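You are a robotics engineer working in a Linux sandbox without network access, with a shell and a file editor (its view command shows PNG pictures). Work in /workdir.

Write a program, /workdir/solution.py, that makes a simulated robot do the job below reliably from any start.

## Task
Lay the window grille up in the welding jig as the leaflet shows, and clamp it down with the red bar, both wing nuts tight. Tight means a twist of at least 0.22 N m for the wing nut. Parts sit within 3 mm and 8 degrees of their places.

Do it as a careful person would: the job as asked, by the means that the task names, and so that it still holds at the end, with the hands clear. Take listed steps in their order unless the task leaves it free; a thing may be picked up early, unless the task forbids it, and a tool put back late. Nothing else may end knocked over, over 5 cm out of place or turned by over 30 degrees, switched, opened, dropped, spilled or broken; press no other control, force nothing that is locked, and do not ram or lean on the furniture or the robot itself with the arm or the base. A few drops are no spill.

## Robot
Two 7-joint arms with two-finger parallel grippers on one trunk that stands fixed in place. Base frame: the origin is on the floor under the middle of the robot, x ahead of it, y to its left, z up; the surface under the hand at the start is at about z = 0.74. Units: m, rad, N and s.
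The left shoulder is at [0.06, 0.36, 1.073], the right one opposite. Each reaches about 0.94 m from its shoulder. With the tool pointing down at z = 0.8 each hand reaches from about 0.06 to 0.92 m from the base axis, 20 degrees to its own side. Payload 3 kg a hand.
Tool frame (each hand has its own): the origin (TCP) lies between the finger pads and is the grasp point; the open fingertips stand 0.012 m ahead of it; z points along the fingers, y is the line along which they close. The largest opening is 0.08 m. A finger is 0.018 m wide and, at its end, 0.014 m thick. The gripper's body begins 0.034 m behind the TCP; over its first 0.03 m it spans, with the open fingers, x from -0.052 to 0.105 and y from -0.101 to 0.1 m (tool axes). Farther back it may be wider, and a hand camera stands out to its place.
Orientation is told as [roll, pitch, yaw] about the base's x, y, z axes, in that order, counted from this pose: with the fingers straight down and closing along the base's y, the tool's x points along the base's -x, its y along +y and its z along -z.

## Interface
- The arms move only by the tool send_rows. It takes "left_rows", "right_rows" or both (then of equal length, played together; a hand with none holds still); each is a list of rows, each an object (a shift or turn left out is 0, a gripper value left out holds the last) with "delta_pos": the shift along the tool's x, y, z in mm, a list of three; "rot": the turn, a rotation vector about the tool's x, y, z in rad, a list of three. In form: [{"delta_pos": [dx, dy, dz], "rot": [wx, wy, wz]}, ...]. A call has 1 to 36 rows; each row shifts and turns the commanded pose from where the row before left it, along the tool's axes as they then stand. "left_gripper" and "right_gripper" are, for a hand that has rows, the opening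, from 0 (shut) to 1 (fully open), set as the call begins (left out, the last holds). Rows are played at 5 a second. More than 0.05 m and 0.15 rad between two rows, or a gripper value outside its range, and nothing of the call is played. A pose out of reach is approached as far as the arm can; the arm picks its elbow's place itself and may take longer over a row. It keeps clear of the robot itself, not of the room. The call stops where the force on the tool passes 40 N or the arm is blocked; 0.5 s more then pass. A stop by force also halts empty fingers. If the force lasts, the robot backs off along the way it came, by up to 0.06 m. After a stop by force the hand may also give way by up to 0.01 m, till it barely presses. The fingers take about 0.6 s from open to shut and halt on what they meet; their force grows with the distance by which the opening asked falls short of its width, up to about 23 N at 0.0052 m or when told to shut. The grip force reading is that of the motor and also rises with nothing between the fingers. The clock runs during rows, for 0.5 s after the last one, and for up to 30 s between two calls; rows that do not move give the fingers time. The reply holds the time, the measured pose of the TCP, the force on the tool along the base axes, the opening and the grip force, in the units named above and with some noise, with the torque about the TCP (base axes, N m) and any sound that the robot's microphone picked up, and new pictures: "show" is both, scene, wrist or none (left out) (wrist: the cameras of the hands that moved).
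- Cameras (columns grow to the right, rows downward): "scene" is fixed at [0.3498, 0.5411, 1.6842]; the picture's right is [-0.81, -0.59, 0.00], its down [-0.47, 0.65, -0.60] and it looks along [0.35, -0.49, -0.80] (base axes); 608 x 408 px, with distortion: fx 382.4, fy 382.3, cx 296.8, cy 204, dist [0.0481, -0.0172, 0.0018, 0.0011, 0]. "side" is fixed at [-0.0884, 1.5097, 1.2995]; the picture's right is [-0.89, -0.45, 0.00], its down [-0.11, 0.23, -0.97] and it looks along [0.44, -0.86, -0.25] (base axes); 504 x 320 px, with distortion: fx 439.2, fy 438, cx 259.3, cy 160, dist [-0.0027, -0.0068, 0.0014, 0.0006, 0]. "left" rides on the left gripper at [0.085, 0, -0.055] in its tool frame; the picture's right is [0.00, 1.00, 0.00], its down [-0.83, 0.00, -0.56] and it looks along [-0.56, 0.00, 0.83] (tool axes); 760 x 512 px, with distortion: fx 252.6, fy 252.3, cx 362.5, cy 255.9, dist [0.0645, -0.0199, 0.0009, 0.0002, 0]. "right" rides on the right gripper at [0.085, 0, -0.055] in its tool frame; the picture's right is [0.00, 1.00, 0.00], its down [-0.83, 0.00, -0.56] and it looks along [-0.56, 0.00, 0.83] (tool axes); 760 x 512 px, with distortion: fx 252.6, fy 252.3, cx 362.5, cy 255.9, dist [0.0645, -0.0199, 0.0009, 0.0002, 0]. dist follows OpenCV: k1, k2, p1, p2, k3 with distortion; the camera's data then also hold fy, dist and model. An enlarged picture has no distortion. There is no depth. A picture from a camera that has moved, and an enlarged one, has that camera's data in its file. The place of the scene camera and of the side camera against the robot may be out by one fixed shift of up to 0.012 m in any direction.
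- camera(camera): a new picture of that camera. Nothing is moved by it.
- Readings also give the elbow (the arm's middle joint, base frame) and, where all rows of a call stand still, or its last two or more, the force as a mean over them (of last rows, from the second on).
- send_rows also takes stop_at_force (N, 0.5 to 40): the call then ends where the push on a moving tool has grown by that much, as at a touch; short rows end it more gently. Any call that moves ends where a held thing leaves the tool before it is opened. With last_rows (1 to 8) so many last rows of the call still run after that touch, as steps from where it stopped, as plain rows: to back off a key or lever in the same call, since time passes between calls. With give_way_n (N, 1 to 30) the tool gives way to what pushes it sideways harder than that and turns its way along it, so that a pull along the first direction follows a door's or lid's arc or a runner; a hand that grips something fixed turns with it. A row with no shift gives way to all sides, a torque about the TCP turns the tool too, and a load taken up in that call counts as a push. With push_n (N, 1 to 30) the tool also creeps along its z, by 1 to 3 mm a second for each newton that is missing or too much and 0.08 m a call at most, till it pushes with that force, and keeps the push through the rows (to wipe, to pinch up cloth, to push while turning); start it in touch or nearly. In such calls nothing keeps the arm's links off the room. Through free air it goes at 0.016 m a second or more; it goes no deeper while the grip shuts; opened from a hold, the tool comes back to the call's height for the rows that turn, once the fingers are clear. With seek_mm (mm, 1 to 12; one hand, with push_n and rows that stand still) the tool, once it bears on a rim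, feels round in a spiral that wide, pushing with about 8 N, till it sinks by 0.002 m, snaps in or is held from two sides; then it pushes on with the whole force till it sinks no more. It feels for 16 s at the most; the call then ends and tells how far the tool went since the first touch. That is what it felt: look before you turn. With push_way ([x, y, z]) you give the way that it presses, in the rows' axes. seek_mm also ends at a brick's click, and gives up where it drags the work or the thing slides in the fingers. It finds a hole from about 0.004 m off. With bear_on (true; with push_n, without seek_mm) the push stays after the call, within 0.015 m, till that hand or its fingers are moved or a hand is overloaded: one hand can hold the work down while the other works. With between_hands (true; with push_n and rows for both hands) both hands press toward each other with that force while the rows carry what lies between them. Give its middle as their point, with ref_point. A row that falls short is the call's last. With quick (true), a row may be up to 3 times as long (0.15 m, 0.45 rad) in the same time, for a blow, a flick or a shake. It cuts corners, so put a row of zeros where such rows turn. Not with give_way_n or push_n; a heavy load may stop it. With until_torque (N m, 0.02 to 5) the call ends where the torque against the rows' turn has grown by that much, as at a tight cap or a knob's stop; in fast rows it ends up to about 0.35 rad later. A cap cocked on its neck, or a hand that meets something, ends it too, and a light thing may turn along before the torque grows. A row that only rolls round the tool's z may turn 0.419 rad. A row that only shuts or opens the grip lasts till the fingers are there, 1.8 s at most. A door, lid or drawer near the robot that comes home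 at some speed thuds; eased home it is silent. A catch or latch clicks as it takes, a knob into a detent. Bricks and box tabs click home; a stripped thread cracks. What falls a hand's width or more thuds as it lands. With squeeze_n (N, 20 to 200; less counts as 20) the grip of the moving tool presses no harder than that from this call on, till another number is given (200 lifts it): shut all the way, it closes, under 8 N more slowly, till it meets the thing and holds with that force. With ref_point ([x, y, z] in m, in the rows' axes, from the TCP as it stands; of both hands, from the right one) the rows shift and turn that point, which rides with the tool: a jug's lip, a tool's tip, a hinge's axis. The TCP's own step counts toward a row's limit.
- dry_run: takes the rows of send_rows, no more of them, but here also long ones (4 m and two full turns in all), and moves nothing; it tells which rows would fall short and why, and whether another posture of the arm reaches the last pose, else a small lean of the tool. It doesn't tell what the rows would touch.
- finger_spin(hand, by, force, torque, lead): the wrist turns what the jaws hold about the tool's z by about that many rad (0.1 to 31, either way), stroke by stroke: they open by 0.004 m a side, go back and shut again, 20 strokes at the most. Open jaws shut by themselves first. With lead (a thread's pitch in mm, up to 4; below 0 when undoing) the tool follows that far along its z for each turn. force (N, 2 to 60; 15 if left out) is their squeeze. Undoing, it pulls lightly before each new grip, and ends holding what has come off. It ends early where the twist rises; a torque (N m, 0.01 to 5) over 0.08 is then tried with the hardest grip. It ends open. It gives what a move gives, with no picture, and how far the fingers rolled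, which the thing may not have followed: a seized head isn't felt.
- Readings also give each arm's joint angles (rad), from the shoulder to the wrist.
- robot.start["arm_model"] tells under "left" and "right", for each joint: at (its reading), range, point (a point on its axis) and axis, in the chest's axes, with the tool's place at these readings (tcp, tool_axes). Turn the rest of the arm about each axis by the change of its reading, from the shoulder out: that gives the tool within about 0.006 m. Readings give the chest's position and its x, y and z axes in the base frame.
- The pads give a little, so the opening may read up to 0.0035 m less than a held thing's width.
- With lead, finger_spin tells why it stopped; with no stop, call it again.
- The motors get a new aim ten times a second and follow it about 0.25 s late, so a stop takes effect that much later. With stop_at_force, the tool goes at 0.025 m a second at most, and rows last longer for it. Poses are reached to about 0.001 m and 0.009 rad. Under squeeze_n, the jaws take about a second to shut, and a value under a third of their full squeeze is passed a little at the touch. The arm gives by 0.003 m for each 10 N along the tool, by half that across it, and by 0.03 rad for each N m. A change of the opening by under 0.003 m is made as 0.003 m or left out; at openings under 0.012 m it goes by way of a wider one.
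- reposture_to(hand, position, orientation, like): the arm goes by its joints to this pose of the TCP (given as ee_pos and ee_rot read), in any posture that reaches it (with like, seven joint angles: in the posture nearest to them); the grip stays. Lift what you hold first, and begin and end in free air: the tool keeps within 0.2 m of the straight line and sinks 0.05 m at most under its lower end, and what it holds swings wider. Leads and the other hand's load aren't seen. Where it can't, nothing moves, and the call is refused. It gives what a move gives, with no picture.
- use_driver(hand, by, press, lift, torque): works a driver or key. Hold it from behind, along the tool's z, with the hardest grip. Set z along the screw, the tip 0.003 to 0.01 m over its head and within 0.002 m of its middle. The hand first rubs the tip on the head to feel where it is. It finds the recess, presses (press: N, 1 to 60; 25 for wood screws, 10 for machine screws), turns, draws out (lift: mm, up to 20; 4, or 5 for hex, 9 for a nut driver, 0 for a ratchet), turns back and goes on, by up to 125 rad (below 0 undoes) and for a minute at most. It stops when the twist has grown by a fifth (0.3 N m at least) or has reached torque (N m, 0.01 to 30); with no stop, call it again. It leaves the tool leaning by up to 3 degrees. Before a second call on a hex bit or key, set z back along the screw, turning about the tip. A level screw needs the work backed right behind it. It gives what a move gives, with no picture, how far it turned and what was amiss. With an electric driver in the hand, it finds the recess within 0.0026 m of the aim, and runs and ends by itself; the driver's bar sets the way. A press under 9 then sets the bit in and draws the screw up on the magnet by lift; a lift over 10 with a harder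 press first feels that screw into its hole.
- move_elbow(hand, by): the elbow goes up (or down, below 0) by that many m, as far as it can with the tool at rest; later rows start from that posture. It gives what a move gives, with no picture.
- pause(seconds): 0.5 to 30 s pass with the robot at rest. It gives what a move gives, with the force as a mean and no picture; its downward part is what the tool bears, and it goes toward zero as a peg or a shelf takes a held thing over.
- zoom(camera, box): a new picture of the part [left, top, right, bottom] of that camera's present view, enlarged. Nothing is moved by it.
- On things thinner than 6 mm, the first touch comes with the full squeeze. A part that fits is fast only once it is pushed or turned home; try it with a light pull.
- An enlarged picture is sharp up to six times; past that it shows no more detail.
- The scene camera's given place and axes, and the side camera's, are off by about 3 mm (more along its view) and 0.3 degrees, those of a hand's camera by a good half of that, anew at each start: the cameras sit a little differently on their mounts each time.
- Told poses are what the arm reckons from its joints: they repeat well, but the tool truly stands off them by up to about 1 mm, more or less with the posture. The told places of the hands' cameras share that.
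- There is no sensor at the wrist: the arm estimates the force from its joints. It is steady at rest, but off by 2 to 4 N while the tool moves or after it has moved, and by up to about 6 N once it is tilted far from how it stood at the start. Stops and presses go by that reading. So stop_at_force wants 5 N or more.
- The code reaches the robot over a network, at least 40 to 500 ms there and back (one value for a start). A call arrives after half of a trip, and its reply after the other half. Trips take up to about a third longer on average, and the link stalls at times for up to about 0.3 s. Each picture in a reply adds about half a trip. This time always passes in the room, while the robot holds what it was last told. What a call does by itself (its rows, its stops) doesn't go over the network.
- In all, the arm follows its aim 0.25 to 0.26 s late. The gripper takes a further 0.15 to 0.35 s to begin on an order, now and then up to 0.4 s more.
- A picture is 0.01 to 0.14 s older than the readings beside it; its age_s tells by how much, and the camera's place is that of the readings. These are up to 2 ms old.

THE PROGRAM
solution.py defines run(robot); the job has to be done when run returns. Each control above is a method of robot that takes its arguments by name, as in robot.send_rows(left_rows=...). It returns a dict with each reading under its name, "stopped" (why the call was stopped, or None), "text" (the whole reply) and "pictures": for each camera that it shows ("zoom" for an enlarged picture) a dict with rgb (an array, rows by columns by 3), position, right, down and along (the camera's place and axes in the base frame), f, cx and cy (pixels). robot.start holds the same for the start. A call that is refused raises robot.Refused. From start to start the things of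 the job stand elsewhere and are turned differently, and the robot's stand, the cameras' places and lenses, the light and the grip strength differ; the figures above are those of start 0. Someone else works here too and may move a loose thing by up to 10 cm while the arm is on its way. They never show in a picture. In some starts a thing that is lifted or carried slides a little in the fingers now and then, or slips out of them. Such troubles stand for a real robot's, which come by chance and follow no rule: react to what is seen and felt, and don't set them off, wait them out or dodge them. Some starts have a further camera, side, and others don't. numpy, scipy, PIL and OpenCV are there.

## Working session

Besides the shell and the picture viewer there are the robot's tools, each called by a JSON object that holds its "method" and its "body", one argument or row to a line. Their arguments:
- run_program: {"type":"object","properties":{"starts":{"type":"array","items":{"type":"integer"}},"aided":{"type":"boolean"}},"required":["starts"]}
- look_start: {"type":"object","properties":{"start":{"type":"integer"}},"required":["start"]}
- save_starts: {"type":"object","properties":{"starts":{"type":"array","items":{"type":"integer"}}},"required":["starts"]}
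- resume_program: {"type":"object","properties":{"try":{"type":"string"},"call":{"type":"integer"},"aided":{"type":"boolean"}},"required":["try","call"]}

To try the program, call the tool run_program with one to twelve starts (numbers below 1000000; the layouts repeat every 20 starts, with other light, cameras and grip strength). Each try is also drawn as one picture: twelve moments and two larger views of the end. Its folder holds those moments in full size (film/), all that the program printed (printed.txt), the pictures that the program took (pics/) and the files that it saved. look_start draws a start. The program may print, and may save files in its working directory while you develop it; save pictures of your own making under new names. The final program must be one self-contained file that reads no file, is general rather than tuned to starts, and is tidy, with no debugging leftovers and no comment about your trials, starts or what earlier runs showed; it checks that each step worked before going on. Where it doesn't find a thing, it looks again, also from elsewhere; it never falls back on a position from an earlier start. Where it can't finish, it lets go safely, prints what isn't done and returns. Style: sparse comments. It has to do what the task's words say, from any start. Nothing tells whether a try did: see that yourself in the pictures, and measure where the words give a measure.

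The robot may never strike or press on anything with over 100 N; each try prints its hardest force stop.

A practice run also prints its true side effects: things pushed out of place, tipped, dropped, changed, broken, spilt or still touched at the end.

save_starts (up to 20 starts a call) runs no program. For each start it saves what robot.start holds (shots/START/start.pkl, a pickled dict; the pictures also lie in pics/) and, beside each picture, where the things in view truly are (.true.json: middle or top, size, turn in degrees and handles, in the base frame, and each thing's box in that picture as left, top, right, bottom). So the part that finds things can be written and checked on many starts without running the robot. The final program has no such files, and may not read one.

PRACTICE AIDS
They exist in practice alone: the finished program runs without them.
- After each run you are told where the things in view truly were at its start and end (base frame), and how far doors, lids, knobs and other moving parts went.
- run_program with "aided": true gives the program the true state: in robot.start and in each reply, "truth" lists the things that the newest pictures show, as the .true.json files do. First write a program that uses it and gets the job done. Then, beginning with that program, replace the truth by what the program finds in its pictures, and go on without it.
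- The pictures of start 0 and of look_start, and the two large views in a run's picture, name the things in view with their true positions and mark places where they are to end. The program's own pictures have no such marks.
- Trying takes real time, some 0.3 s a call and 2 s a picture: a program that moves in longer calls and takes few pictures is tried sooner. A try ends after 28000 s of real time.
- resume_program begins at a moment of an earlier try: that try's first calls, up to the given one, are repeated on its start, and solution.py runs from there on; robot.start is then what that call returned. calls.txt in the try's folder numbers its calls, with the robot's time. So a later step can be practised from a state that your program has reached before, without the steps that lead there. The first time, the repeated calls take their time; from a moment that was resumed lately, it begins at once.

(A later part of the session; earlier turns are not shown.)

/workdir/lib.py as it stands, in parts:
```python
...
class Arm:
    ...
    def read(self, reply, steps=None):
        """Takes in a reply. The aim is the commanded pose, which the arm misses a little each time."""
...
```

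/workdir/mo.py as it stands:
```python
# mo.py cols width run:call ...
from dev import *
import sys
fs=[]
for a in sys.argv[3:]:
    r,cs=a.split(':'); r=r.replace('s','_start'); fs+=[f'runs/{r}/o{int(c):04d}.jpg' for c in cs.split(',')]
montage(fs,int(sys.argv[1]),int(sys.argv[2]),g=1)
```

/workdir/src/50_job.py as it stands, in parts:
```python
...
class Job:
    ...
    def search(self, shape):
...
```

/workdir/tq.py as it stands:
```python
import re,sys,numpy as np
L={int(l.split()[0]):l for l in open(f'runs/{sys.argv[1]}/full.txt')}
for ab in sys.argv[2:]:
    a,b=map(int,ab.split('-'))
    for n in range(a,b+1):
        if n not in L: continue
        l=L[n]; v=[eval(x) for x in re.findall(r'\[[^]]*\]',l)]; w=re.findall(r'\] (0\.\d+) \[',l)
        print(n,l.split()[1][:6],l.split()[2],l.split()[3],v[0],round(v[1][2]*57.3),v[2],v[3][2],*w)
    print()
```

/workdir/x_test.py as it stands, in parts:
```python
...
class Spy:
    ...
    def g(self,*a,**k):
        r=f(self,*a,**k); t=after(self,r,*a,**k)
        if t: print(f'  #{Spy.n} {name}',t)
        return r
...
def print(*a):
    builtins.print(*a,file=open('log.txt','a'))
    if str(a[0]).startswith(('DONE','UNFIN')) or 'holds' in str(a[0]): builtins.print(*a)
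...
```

```bash
cd /workdir; for s in 208 217; do echo "-- $s"; grep -n -B9 -A3 "passed its limit" runs/052_start$s/log.txt | grep -v " track " | cut -c1-190; done
```

```text
-- 208
146-  #204 grip 55.4
147-  #207 register 0.86 n489 [ 0.9  0.8 -1.8][ 0.   0.  -0.6]
154-  #213 lower True [-0.7 -0.5  0.2][-0.   0.1  0.1] F[0.9, 1.2, -0.7] w55.4 partz 12.7
155:    #215 ! ['stopped in row 3 (right hand): the force on the tool passed its limit at 40 N (the readings are from after the stop)']
158-  #218 inspect 1.0 0.85 [-1.  0. -0.][-0.   0.  -0.4] 
--
201-  #277 lower True [0.  0.4 0.2][-0.2  0.2  0. ] F[0.1, -0.6, 0.3] w23.2 partz 6.2
204-  #281 inspect 0.4 0.95 [-0.   0.4 -0. ][0.  0.  0.2] 
205-#281 == 14 spear tip cpu72 mem425
206-  #283 observe cl88 sp87 wi92 wi87
207-    #286 ! ['stopped in row 8 (right hand): touch']
208:    #287 ! ['stopped in row 10 (right hand): the force on the tool passed its limit at 40 N (the readings are from after the stop)']
209-  #290 observe cl88 sp81 wi90 wi90
210-  #290 shove c1.7 above True [-29.3 -30.1   0. ] 
211-  #290 pick r c1.4 at[ 478.9 -389.6  744.4] t0 g0/90/24 o36 tcp10 p15 roll0 sl13 to [774.4  59.4]
-- 217
109-  #173 lower True [-0.5 -0.2  0.2][-0.   0.2 -0.2] F[-1.0, -0.6, -1.6] w50.5 partz 12.8
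110-  #177 register 0.90 n403 [-0.1 -1.4  0.8][-0.  -0.   0.1]
113-  #177 inspect 0.3 0.97 [ 0.2  0.2 -0. ][-0.   0.  -0.3] 
114-#177 == 8 scroll cpu48 mem448
115-  #177 pick r c2.0 at[ 843.5 -454.1  751.3] t11 g0/90/52 o64 tcp12 p-2 roll11 sl274 to [440.   -3.7]
116-  #179 again 0.94 [-0.4  0.5 -1.4][-0.7  0.3 -1.1] 
117:    #182 ! ['stopped in row 2 (right hand): the force on the tool passed its limit at 40 N (the readings are from after the stop)']
118-  #182 grip 0.0
119-the grip on the scroll failed; trying again
120-  #186 observe cl94 sc94 sc89/t11 ri94 ri89 di87 sp93 sp98 wi80 wi76
--
184-  #283 pick r c3.4 at[ 864.4 -475.9  744.9] t0 g0/0/16 o21 tcp15 p25 roll0 sl207 to [440.   -3.7]
185-  #285 again 0.97 [ 0.2  0.2 -0.4][ 0.  -0.   0.2] 
186-  #288 grip 9.9
187-    #289 ! ['stopped in row 5 (right hand): the held thing left the tool']
188-the scroll slipped out of the fingers; trying again
189-  #291 observe cl91 sc93 ri95 ri90 di85 sp88 sp97 wi85 wi82
190-  #291 pick r c3.4 at[ 856.9 -486.9  744.9] t0 g0/0/16 o21 tcp15 p25 roll0 sl207 to [440.   -3.7]
191-  #293 again 0.96 [ 0.5  0.3 -0.4][ 0.  -0.   0.2] 
192-  #296 grip 9.9
193:    #297 ! ['stopped in row 4 (right hand): the force on the tool passed its limit at 40 N (the readings are from after the stop)']
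194-the scroll slipped out of the fingers; trying again
195-  #299 observe cl91 sc94 ri95 ri90 di85 sp88 sp97 wi85 wi82
196-  #299 pick r c4.2 at[ 856.1 -485.8  744.9] t0 g0/0/16 o21 tcp15 p25 roll0 sl207 to [440.   -3.7]
```

```bash
cd /workdir; for s in 200 205 211 215 217 219; do echo "-- $s"; grep -E "trying|! \[" runs/052_start$s/log.txt | grep -v "touch\|torque" | cut -c1-130; done; for f in runs/052*/log.txt; do echo -n "$(basename $(dirname $f)):$(awk '/== 15 clamp/{f=1;next} /== 16/{f=0} f' $f | awk '/lower/{print n+0, $3,$4,$5,$6; exit} /touch/{n++}') "; echo; done
```

```text
-- 200
the twisted bar is not where it was; trying again
the wing nut needs another grip; trying again
-- 205
the plain bar is not where it was; trying again
the scroll is not where it was; trying again
-- 211
    #25 ! ['stopped in row 9 (left hand): the held thing left the tool']
the long rail slipped out of the fingers; trying again
the long rail needs another grip; trying again
    #61 ! ['stopped in row 5 (left hand): the held thing left the tool']
the long rail slipped out of the fingers; trying again
    #297 ! ['stopped in row 4 (right hand): the held thing left the tool']
the spear tip slipped out of the fingers; trying again
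the spear tip is not where it was; trying again
    #376 ! ['stopped in row 6 (right hand): the held thing left the tool']
the wing nut slipped out of the fingers; trying again
-- 215
    #71 ! ['stopped in row 11 (left hand): the held thing left the tool']
the plain bar slipped out of the fingers; trying again
the plain bar needs another grip; trying again
the twisted bar is not where it was; trying again
-- 217
the plain bar is not where it was; trying again
    #182 ! ['stopped in row 2 (right hand): the force on the tool passed its limit at 40 N (the readings are from after the stop)'
the grip on the scroll failed; trying again
the grip on the scroll failed; trying again
    #201 ! ['stopped in row 4 (right hand): the held thing left the tool']
the scroll slipped out of the fingers; trying again
    #209 ! ['stopped in row 5 (right hand): the held thing left the tool']
the scroll slipped out of the fingers; trying again
    #217 ! ['stopped in row 4 (right hand): the held thing left the tool']
the scroll slipped out of the fingers; trying again
    #225 ! ['stopped in row 4 (right hand): the held thing left the tool']
the scroll slipped out of the fingers; trying again
    #233 ! ['stopped in row 5 (right hand): the held thing left the tool']
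the scroll slipped out of the fingers; trying again
    #281 ! ['stopped in row 4 (right hand): the held thing left the tool']
the scroll slipped out of the fingers; trying again
    #289 ! ['stopped in row 5 (right hand): the held thing left the tool']
the scroll slipped out of the fingers; trying again
    #297 ! ['stopped in row 4 (right hand): the force on the tool passed its limit at 40 N (the readings are from after the stop)'
the scroll slipped out of the fingers; trying again
the grip on the scroll failed; trying again
    #314 ! ['stopped in row 4 (right hand): the held thing left the tool']
the scroll slipped out of the fingers; trying again
-- 219
    #25 ! ['stopped in row 18 (left hand): the held thing left the tool']
the long rail slipped out of the fingers; trying again
the wing nut needs another grip; trying again
052_start200:0 True [-0.2 0.3 -0.5][ 
052_start204:0 True [ 0.5 -0.1 
052_start205:0 True [-0.4 0.3 0.1][ 
052_start208:1 True [-0.1 -0.1 0.2][ 
052_start211:0 True [0.3 0.3 0.6][-0.1 
052_start214:0 True [-0.1 -0.2 0.8][-0.2 
052_start215:0 True [-0.2 -0. 0.3][ 
052_start217:0 True [ 0.3 -0.5 
052_start219:1 True [ 0. -0.2 
```

```bash
cd /workdir; sed -n '/#177 == 8 scroll/,/== 10/p' runs/052_start217/log.txt | grep -E "==|pick|grip|again|lower|shove" | cut -c1-150; python tq.py 052_start217 179-183 293-298; python tq.py 052_start208 209-216 283-289; sed -n '/== 10 ring/,/== 12/p' runs/052_start208/log.txt | cut -c1-150 | grep -v " track"
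```

```text
#177 == 8 scroll cpu48 mem448
  #177 pick r c2.0 at[ 843.5 -454.1  751.3] t11 g0/90/52 o64 tcp12 p-2 roll11 sl274 to [440.   -3.7]
  #179 again 0.94 [-0.4  0.5 -1.4][-0.7  0.3 -1.1] 
  #182 grip 0.0
the grip on the scroll failed; trying again
  #186 pick r c3.4 at[ 866.6 -465.8  744.7] t0 g0/0/16 o21 tcp15 p25 roll0 sl207 to [440.   -3.7]
  #188 again 0.95 [ 0.2  0.2 -0.3][0.  0.  0.2] 
  #191 grip 0.0
the grip on the scroll failed; trying again
  #195 pick r c4.2 at[ 867.8 -466.   744.7] t0 g0/0/16 o21 tcp15 p25 roll0 sl207 to [440.   -3.7]
  #197 again 0.94 [ 0.2  0.2 -0.4][ 0.  -0.   0.1] 
  #200 grip 9.5
the scroll slipped out of the fingers; trying again
  #203 pick r c3.4 at[ 861.8 -478.2  744.9] t0 g0/0/16 o21 tcp15 p25 roll0 sl207 to [440.   -3.7]
  #205 again 0.96 [ 0.5 -0.  -0.5][ 0.  -0.   0.2] 
  #208 grip 9.9
the scroll slipped out of the fingers; trying again
  #211 pick r c3.4 at[ 856.3 -486.   745. ] t0 g0/0/16 o21 tcp15 p25 roll0 sl207 to [440.   -3.7]
  #213 again 0.96 [ 0.5  0.2 -0.4][ 0.  -0.   0.2] 
  #216 grip 9.9
the scroll slipped out of the fingers; trying again
  #219 pick r c4.2 at[ 855.6 -484.7  744.7] t0 g0/0/16 o21 tcp15 p25 roll0 sl207 to [440.   -3.7]
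  #221 again 0.96 [ 0.4 -0.2 -0.3][ 0.  -0.   0.2] 
  #224 grip 9.9
the scroll slipped out of the fingers; trying again
  #227 pick r c4.2 at[ 863.9 -475.2  744.8] t0 g0/0/16 o21 tcp15 p25 roll0 sl207 to [440.   -3.7]
  #229 again 0.96 [ 0.1  0.  -0.4][ 0. -0. -0.] 
  #232 grip 10.3
the scroll slipped out of the fingers; trying again
  #243 pick r c4.6 at[ 850.3 -312.9  749.7] t10 g-7/99/3 o8 tcp15 p-25 roll0 sl307 to [440.   -3.7]
  #245 again 0.95 [-1.1 -0.2  1.6][-0.7  0.5  0.5] 
  #248 grip 2.7
  #255 pick l c0.9 at[439.4  -1.9 744.8] t0 g0/0/16 o19 tcp8 p-0 roll0 sl83 to [699.6  45.5]
  #258 again 0.98 [-0.8 -1.6  0.5][ 0.  -0.   0.2] 
  #261 grip 15.6
  #270 lower True [-0.2 -0.   0.2][-0.4 -0.2 -0.2] F[1.5, 1.5, 0.1] w15.6 partz 6.1
#274 == 9 scroll cpu105 mem454
  #274 pick r c3.4 at[ 868.8 -465.8  744.8] t0 g0/0/16 o21 tcp15 p25 roll0 sl207 to [440.   -3.7]
  #277 again 0.96 [ 0.6 -0.4 -0.3][ 0.  -0.   0.1] 
  #280 grip 9.5
the scroll slipped out of the fingers; trying again
  #283 pick r c3.4 at[ 864.4 -475.9  744.9] t0 g0/0/16 o21 tcp15 p25 roll0 sl207 to [440.   -3.7]
  #285 again 0.97 [ 0.2  0.2 -0.4][ 0.  -0.   0.2] 
  #288 grip 9.9
the scroll slipped out of the fingers; trying again
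  #291 pick r c3.4 at[ 856.9 -486.9  744.9] t0 g0/0/16 o21 tcp15 p25 roll0 sl207 to [440.   -3.7]
  #293 again 0.96 [ 0.5  0.3 -0.4][ 0.  -0.   0.2] 
  #296 grip 9.9
the scroll slipped out of the fingers; trying again
  #299 pick r c4.2 at[ 856.1 -485.8  744.9] t0 g0/0/16 o21 tcp15 p25 roll0 sl207 to [440.   -3.7]
  #301 again 0.95 [ 0.5 -0.1 -0.5][ 0.  -0.   0.2] 
  #304 grip 0.0
the grip on the scroll failed; trying again
  #308 pick r c5.0 at[ 857.7 -486.2  744.9] t0 g0/0/16 o21 tcp15 p25 roll0 sl207 to [440.   -3.7]
  #310 again 0.95 [ 0.3  0.2 -0.4][ 0.  -0.   0.1] 
  #313 grip 9.5
the scroll slipped out of the fingers; trying again
  #316 pick r c5.3 at[ 855.9 -485.5  744.8] t0 g-8/-43/3 o15 tcp15 p30 roll0 sl184 to [440.   -3.7]
  #318 again 0.95 [ 0.3 -0.5 -0.7][-0.  -0.   0.2] 
  #321 grip 1.9
  #328 pick r c0.8 at[442.6  -4.9 744.9] t0 g0/0/16 o19 tcp8 p-0 roll0 sl117 to [615.2  45.4]
  #330 again 0.95 [-0.2 -0.3 -0.8][ 0.  -0.  -0.1] 
  #333 grip 15.6
  #340 lower True [ 0.5  0.  -0. ][ 0.2  0.1 -0. ] F[-1.6, -1.0, -1.1] w15.6 partz 6.0
#344 == 10 ring cpu135 mem454
180 send_r r 443.0 [0.8416, -0.4529, 0.7828] 69 [-0.6, -0.9, -0.2] -0.01 0.0638
181 send_r r 445.3 [0.8417, -0.4529, 0.7657] 69 [-0.1, -2.1, 0.6] 0.06 0.0638
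182 send_r r 447.2 [0.8417, -0.4525, 0.7649] 69 [-0.2, -0.2, 1.3] 0.02 0.0
183 send_r r 449.7 [0.8416, -0.4525, 0.765] 69 [-0.2, -0.4, 0.7] -0.01 0.0635

294 send_r r 799.5 [0.8644, -0.4915, 0.7781] 144 [-0.8, -1.4, -1.6] 0.13 0.0213
295 send_r r 801.8 [0.8646, -0.4916, 0.7607] 144 [-0.1, -1.9, -0.2] 0.29 0.0213
296 send_r r 804.1 [0.8655, -0.4922, 0.7645] 144 [0.3, -0.7, 4.2] 0.0 0.0099
297 send_r r 805.5 [0.8635, -0.4917, 0.7672] 144 [-1.7, -2.4, -0.3] 0.08 0.0
298 send_r r 812.7 [0.8455, -0.4761, 0.9493] -43 [-1.7, 0.1, -1.3] 0.04 0.0798

210 send_r r 476.2 [0.712, 0.025, 0.7903] -1 [-1.7, 2.0, -0.8] 0.07 0.0554
211 send_r r 478.6 [0.7133, 0.0255, 0.7843] 0 [-2.3, 1.2, 5.6] 0.07 0.0554
212 send_r r 482.7 [0.7127, 0.0248, 0.7828] 0 [0.3, 1.4, -1.6] 0.13 0.0554
213 send_r r 484.5 [0.7115, 0.0245, 0.7807] 0 [0.9, 1.2, -0.7] 0.16 0.0554
214 send_r r 485.8 [0.7135, 0.0251, 0.7804] 0 [0.3, 0.8, 1.2] 0.13 0.0554
215 send_r r 487.3 [0.7134, 0.0251, 0.7804] -1 [-0.8, 1.2, 0.8] 0.17 0.0605
216 send_r r 489.8 [0.7138, 0.0253, 0.8202] -1 [-1.8, 0.5, -0.7] 0.07 0.0605

284 send_r r 647.0 [0.495, -0.3749, 0.7893] -44 [-1.0, 1.9, -0.9] 0.14 0.0
285 send_r r 649.3 [0.4951, -0.3751, 0.7671] -44 [-0.8, 0.2, -0.3] 0.16 0.0
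286 send_r r 651.6 [0.4951, -0.3752, 0.7641] -44 [-1.1, 1.2, 0.3] 0.1 0.0
287 send_r r 654.3 [0.4707, -0.4008, 0.7642] -44 [-0.4, 1.0, -0.7] 0.07 0.0
288 send_r r 656.6 [0.4712, -0.4008, 0.804] -44 [-0.9, 1.4, 0.2] 0.09 0.0
289 send_r r 660.9 [0.5401, -0.3949, 0.9192] -4 [-2.0, 0.7, -1.3] -0.03 0.0798

#199 == 10 ring cpu61 mem425
  #199 pick r c1.3 at[ 690.  -305.2  754.3] t0 g0/120/56 o68 tcp12 p-0 roll0 sl42 to [713.7  24.9]
  #201 again 0.99 [-1.1  0.4 -1.2][ 0.  -0.   3.2] 
  #204 grip 55.4
  #207 register 0.86 n489 [ 0.9  0.8 -1.8][ 0.   0.  -0.6]
  #213 lower True [-0.7 -0.5  0.2][-0.   0.1  0.1] F[0.9, 1.2, -0.7] w55.4 partz 12.7
    #215 ! ['stopped in row 3 (right hand): the force on the tool passed its limit at 40 N (the readings are from after the stop)']
  #218 inspect 1.0 0.85 [-1.  0. -0.][-0.   0.  -0.4] 
  #225 inspect 0.1 0.81 [-0.   0.1 -0. ][-0.   0.   2.5] 
#225 == 11 ring cpu65 mem425
  #225 pick r c1.3 at[ 678.6 -411.4  750. ] t17 g0/0/56 o68 tcp12 p-0 roll0 sl136 to [601.1  25. ]
  #227 reposture [ 0.7  0.5 -0.2  1.7  0.2  0.7 -0.4]
  #229 again 0.95 [2.6 0.7 1.6][ 1.5 -0.1  2.1] 
  #232 grip 53.8
  #241 lower True [-0.1 -0.4 -0. ][-0.2 -0.2 -0.1] F[-1.6, 1.2, -1.0] w53.8 partz 13.7
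  #246 inspect 0.5 0.95 [ 0.2 -0.4  0. ][-0.  -0.   1.9] 
#246 == 12 diamond cpu68 mem425
```

```bash
cd /workdir; python mo.py 3 560 052s217:179,186,197,293,299,310 052s208:207,218,283
```

```text
(no output)
```

View /workdir/v/a.png

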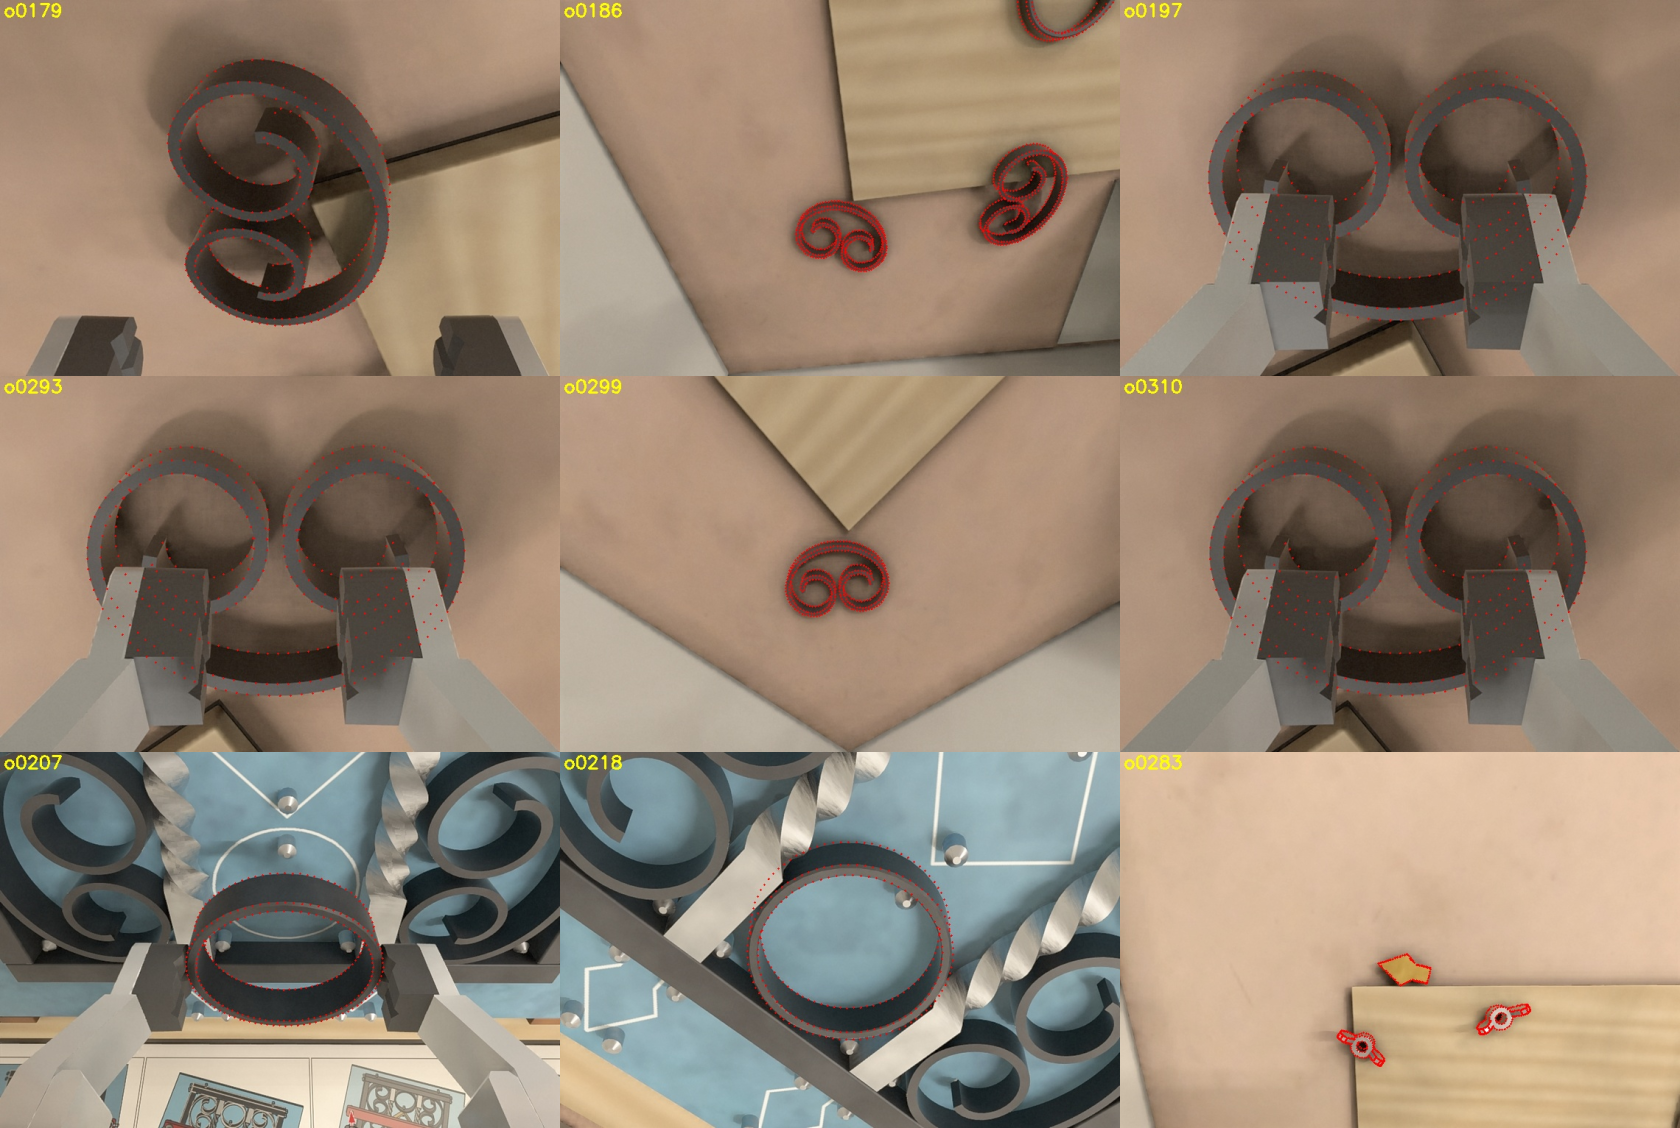

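```bash
cd /workdir; cat > t31.py <<'EOF'
import re,glob,collections
S=collections.defaultdict(lambda:[0,0,set()])
for f in sorted(glob.glob('runs/03[0-3]*/log.txt')+glob.glob('runs/04[4-9]*/log.txt')+glob.glob('runs/05*/log.txt')):
    L=open(f).read().split('\n')
    for i,l in enumerate(L):
        m=re.search(r'pick (.) c\S+ at\[(.*?)\] t(\d+) g(\S+)/(\S+)/(\S+) o(\d+) tcp(\S+) p(\S+) ',l)
        if not m: continue
        w=int(m[6]); out=None
        for k in L[i+1:i+14]:
            if ' pick ' in k or '==' in k: break
            if ' grip ' in k and out is None and 'the ' not in k: out='ok'; n=int(k.split()[0][1:])
            if out and ('grip on' in k or ('left the tool' in k or 'passed its' in k) and int(k.split()[0][1:])<=n+1): out='bad'; break
            if out and ('track' in k or 'observe' in k): break
        if not out: continue
        p=abs(int(m[9])); t=int(m[3])
        key=(w, 'p<=10' if p<=10 else 'p<=20' if p<=20 else 'p<=30' if p<=30 else 'p>30', 'flat' if t<4 else 'tilted')
        S[key][out=='bad']+=1
        if out=='bad': S[key][2].add(f[5:17].replace('_start','s'))
for k in sorted(S): print(k,'ok',S[k][0],'bad',S[k][1],*sorted(S[k][2]))
EOF
python t31.py
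```

```text
(3, 'p<=10', 'flat') ok 1 bad 0
(3, 'p<=20', 'flat') ok 1 bad 0
(3, 'p<=30', 'flat') ok 1 bad 0
(3, 'p<=30', 'tilted') ok 1 bad 0
(3, 'p>30', 'tilted') ok 1 bad 0
(12, 'p<=10', 'flat') ok 306 bad 5 031s118 044s150 052s211
(12, 'p<=10', 'tilted') ok 10 bad 4 031s118
(12, 'p<=20', 'flat') ok 23 bad 2 031s118
(12, 'p<=30', 'flat') ok 1 bad 0
(16, 'p<=10', 'flat') ok 126 bad 0
(16, 'p<=10', 'tilted') ok 33 bad 0
(16, 'p<=20', 'tilted') ok 1 bad 0
(16, 'p<=30', 'flat') ok 1 bad 12 044s149 052s217
(16, 'p<=30', 'tilted') ok 11 bad 0
(16, 'p>30', 'tilted') ok 3 bad 0
(18, 'p>30', 'tilted') ok 1 bad 0
(21, 'p<=10', 'flat') ok 22 bad 0
(21, 'p<=20', 'flat') ok 27 bad 0
(21, 'p<=20', 'tilted') ok 4 bad 0
(21, 'p<=30', 'flat') ok 2 bad 0
(21, 'p<=30', 'tilted') ok 4 bad 0
(21, 'p>30', 'flat') ok 31 bad 0
(21, 'p>30', 'tilted') ok 1 bad 0
(22, 'p<=10', 'flat') ok 64 bad 0
(22, 'p<=10', 'tilted') ok 4 bad 0
(24, 'p<=10', 'flat') ok 20 bad 1 052s211
(24, 'p<=10', 'tilted') ok 1 bad 0
(24, 'p<=20', 'flat') ok 13 bad 1 033s134
(24, 'p<=30', 'flat') ok 1 bad 0
(24, 'p<=30', 'tilted') ok 2 bad 0
(39, 'p<=10', 'flat') ok 43 bad 0
(39, 'p<=10', 'tilted') ok 2 bad 0
(39, 'p<=20', 'tilted') ok 2 bad 0
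(40, 'p<=10', 'flat') ok 115 bad 1 052s204
(40, 'p<=10', 'tilted') ok 5 bad 0
(40, 'p<=20', 'tilted') ok 4 bad 0
(40, 'p<=30', 'tilted') ok 4 bad 0
(40, 'p>30', 'tilted') ok 23 bad 0
(52, 'p<=10', 'flat') ok 50 bad 0
(52, 'p<=10', 'tilted') ok 6 bad 2 044s143 052s217
(52, 'p<=20', 'flat') ok 20 bad 0
(52, 'p<=30', 'flat') ok 12 bad 0
(52, 'p<=30', 'tilted') ok 6 bad 0
(52, 'p>30', 'flat') ok 4 bad 0
(52, 'p>30', 'tilted') ok 2 bad 0
(56, 'p<=10', 'flat') ok 71 bad 0
(56, 'p<=10', 'tilted') ok 14 bad 0
(56, 'p<=20', 'flat') ok 13 bad 0
(56, 'p<=30', 'flat') ok 4 bad 0
(56, 'p<=30', 'tilted') ok 1 bad 0
```

```bash
cd /workdir; ls; wc -l src/*.py
```

```text
a0.txt
a33.txt
ba.npy
ba.py
bak
base.py
build.sh
dev.py
e1.py
e10.py
e11.py
e12.py
e13.py
e14.py
e15.py
e16.py
e17.py
e18.py
e19.py
e2.py
e20.py
e21.py
e22.py
e23.py
e24.py
e25.py
e26.py
e3.py
e4.py
e5.py
e6.py
e7.py
e8.py
e9.py
ed.py
lg.sh
lib.py
mk.sh
mo.py
mock.py
mp.py
nuts.py
nuts2.py
pics
runs
shots
solution.py
sq.sh
src
start0
t.py
t1.py
t10.py
t11.py
t12.py
t13.py
t14.py
t15.py
t16.py
t2.py
t20.py
t21.py
t22.py
t23.py
t24.py
t25.py
t26.py
t27.py
t28.py
t29.py
t3.py
t30.py
t31.py
t4.py
t5.py
t6.py
t7.py
t9.py
test_detect.py
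test_inspect.py
test_plan.py
tq.py
v
x_collect.py
x_dev.py
x_t.py
x_test.py
x_twist.py
x_twist2.py
   306 src/10_shapes.py
   161 src/20_vision.py
   496 src/25_detect.py
   218 src/30_arm.py
   369 src/40_plan.py
   702 src/50_job.py
  2252 total
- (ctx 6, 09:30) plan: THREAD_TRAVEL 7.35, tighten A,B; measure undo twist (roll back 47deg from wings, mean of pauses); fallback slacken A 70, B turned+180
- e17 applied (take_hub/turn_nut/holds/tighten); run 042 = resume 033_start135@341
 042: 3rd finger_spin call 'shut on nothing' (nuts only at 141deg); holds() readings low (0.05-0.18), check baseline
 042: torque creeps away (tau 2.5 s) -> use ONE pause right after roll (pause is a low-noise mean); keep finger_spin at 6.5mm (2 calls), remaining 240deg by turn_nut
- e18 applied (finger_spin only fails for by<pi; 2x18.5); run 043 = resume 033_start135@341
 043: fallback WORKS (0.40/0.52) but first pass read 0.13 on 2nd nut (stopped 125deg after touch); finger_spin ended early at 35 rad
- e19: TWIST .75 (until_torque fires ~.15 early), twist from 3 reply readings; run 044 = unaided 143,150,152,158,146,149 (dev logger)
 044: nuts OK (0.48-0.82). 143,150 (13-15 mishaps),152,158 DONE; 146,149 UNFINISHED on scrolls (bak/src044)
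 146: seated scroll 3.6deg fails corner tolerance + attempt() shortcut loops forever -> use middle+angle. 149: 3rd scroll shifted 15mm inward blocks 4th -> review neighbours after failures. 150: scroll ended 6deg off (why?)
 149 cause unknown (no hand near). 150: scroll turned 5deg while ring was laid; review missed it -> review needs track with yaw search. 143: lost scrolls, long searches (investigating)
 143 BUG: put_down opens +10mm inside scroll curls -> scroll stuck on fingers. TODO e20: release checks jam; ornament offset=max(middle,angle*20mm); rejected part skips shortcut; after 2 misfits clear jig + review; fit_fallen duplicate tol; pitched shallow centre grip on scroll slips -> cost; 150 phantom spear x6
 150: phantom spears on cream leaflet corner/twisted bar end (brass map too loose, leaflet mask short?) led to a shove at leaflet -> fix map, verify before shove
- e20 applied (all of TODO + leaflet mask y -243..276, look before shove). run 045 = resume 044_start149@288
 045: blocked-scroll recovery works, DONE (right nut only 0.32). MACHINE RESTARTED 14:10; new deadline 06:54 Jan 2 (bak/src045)
```

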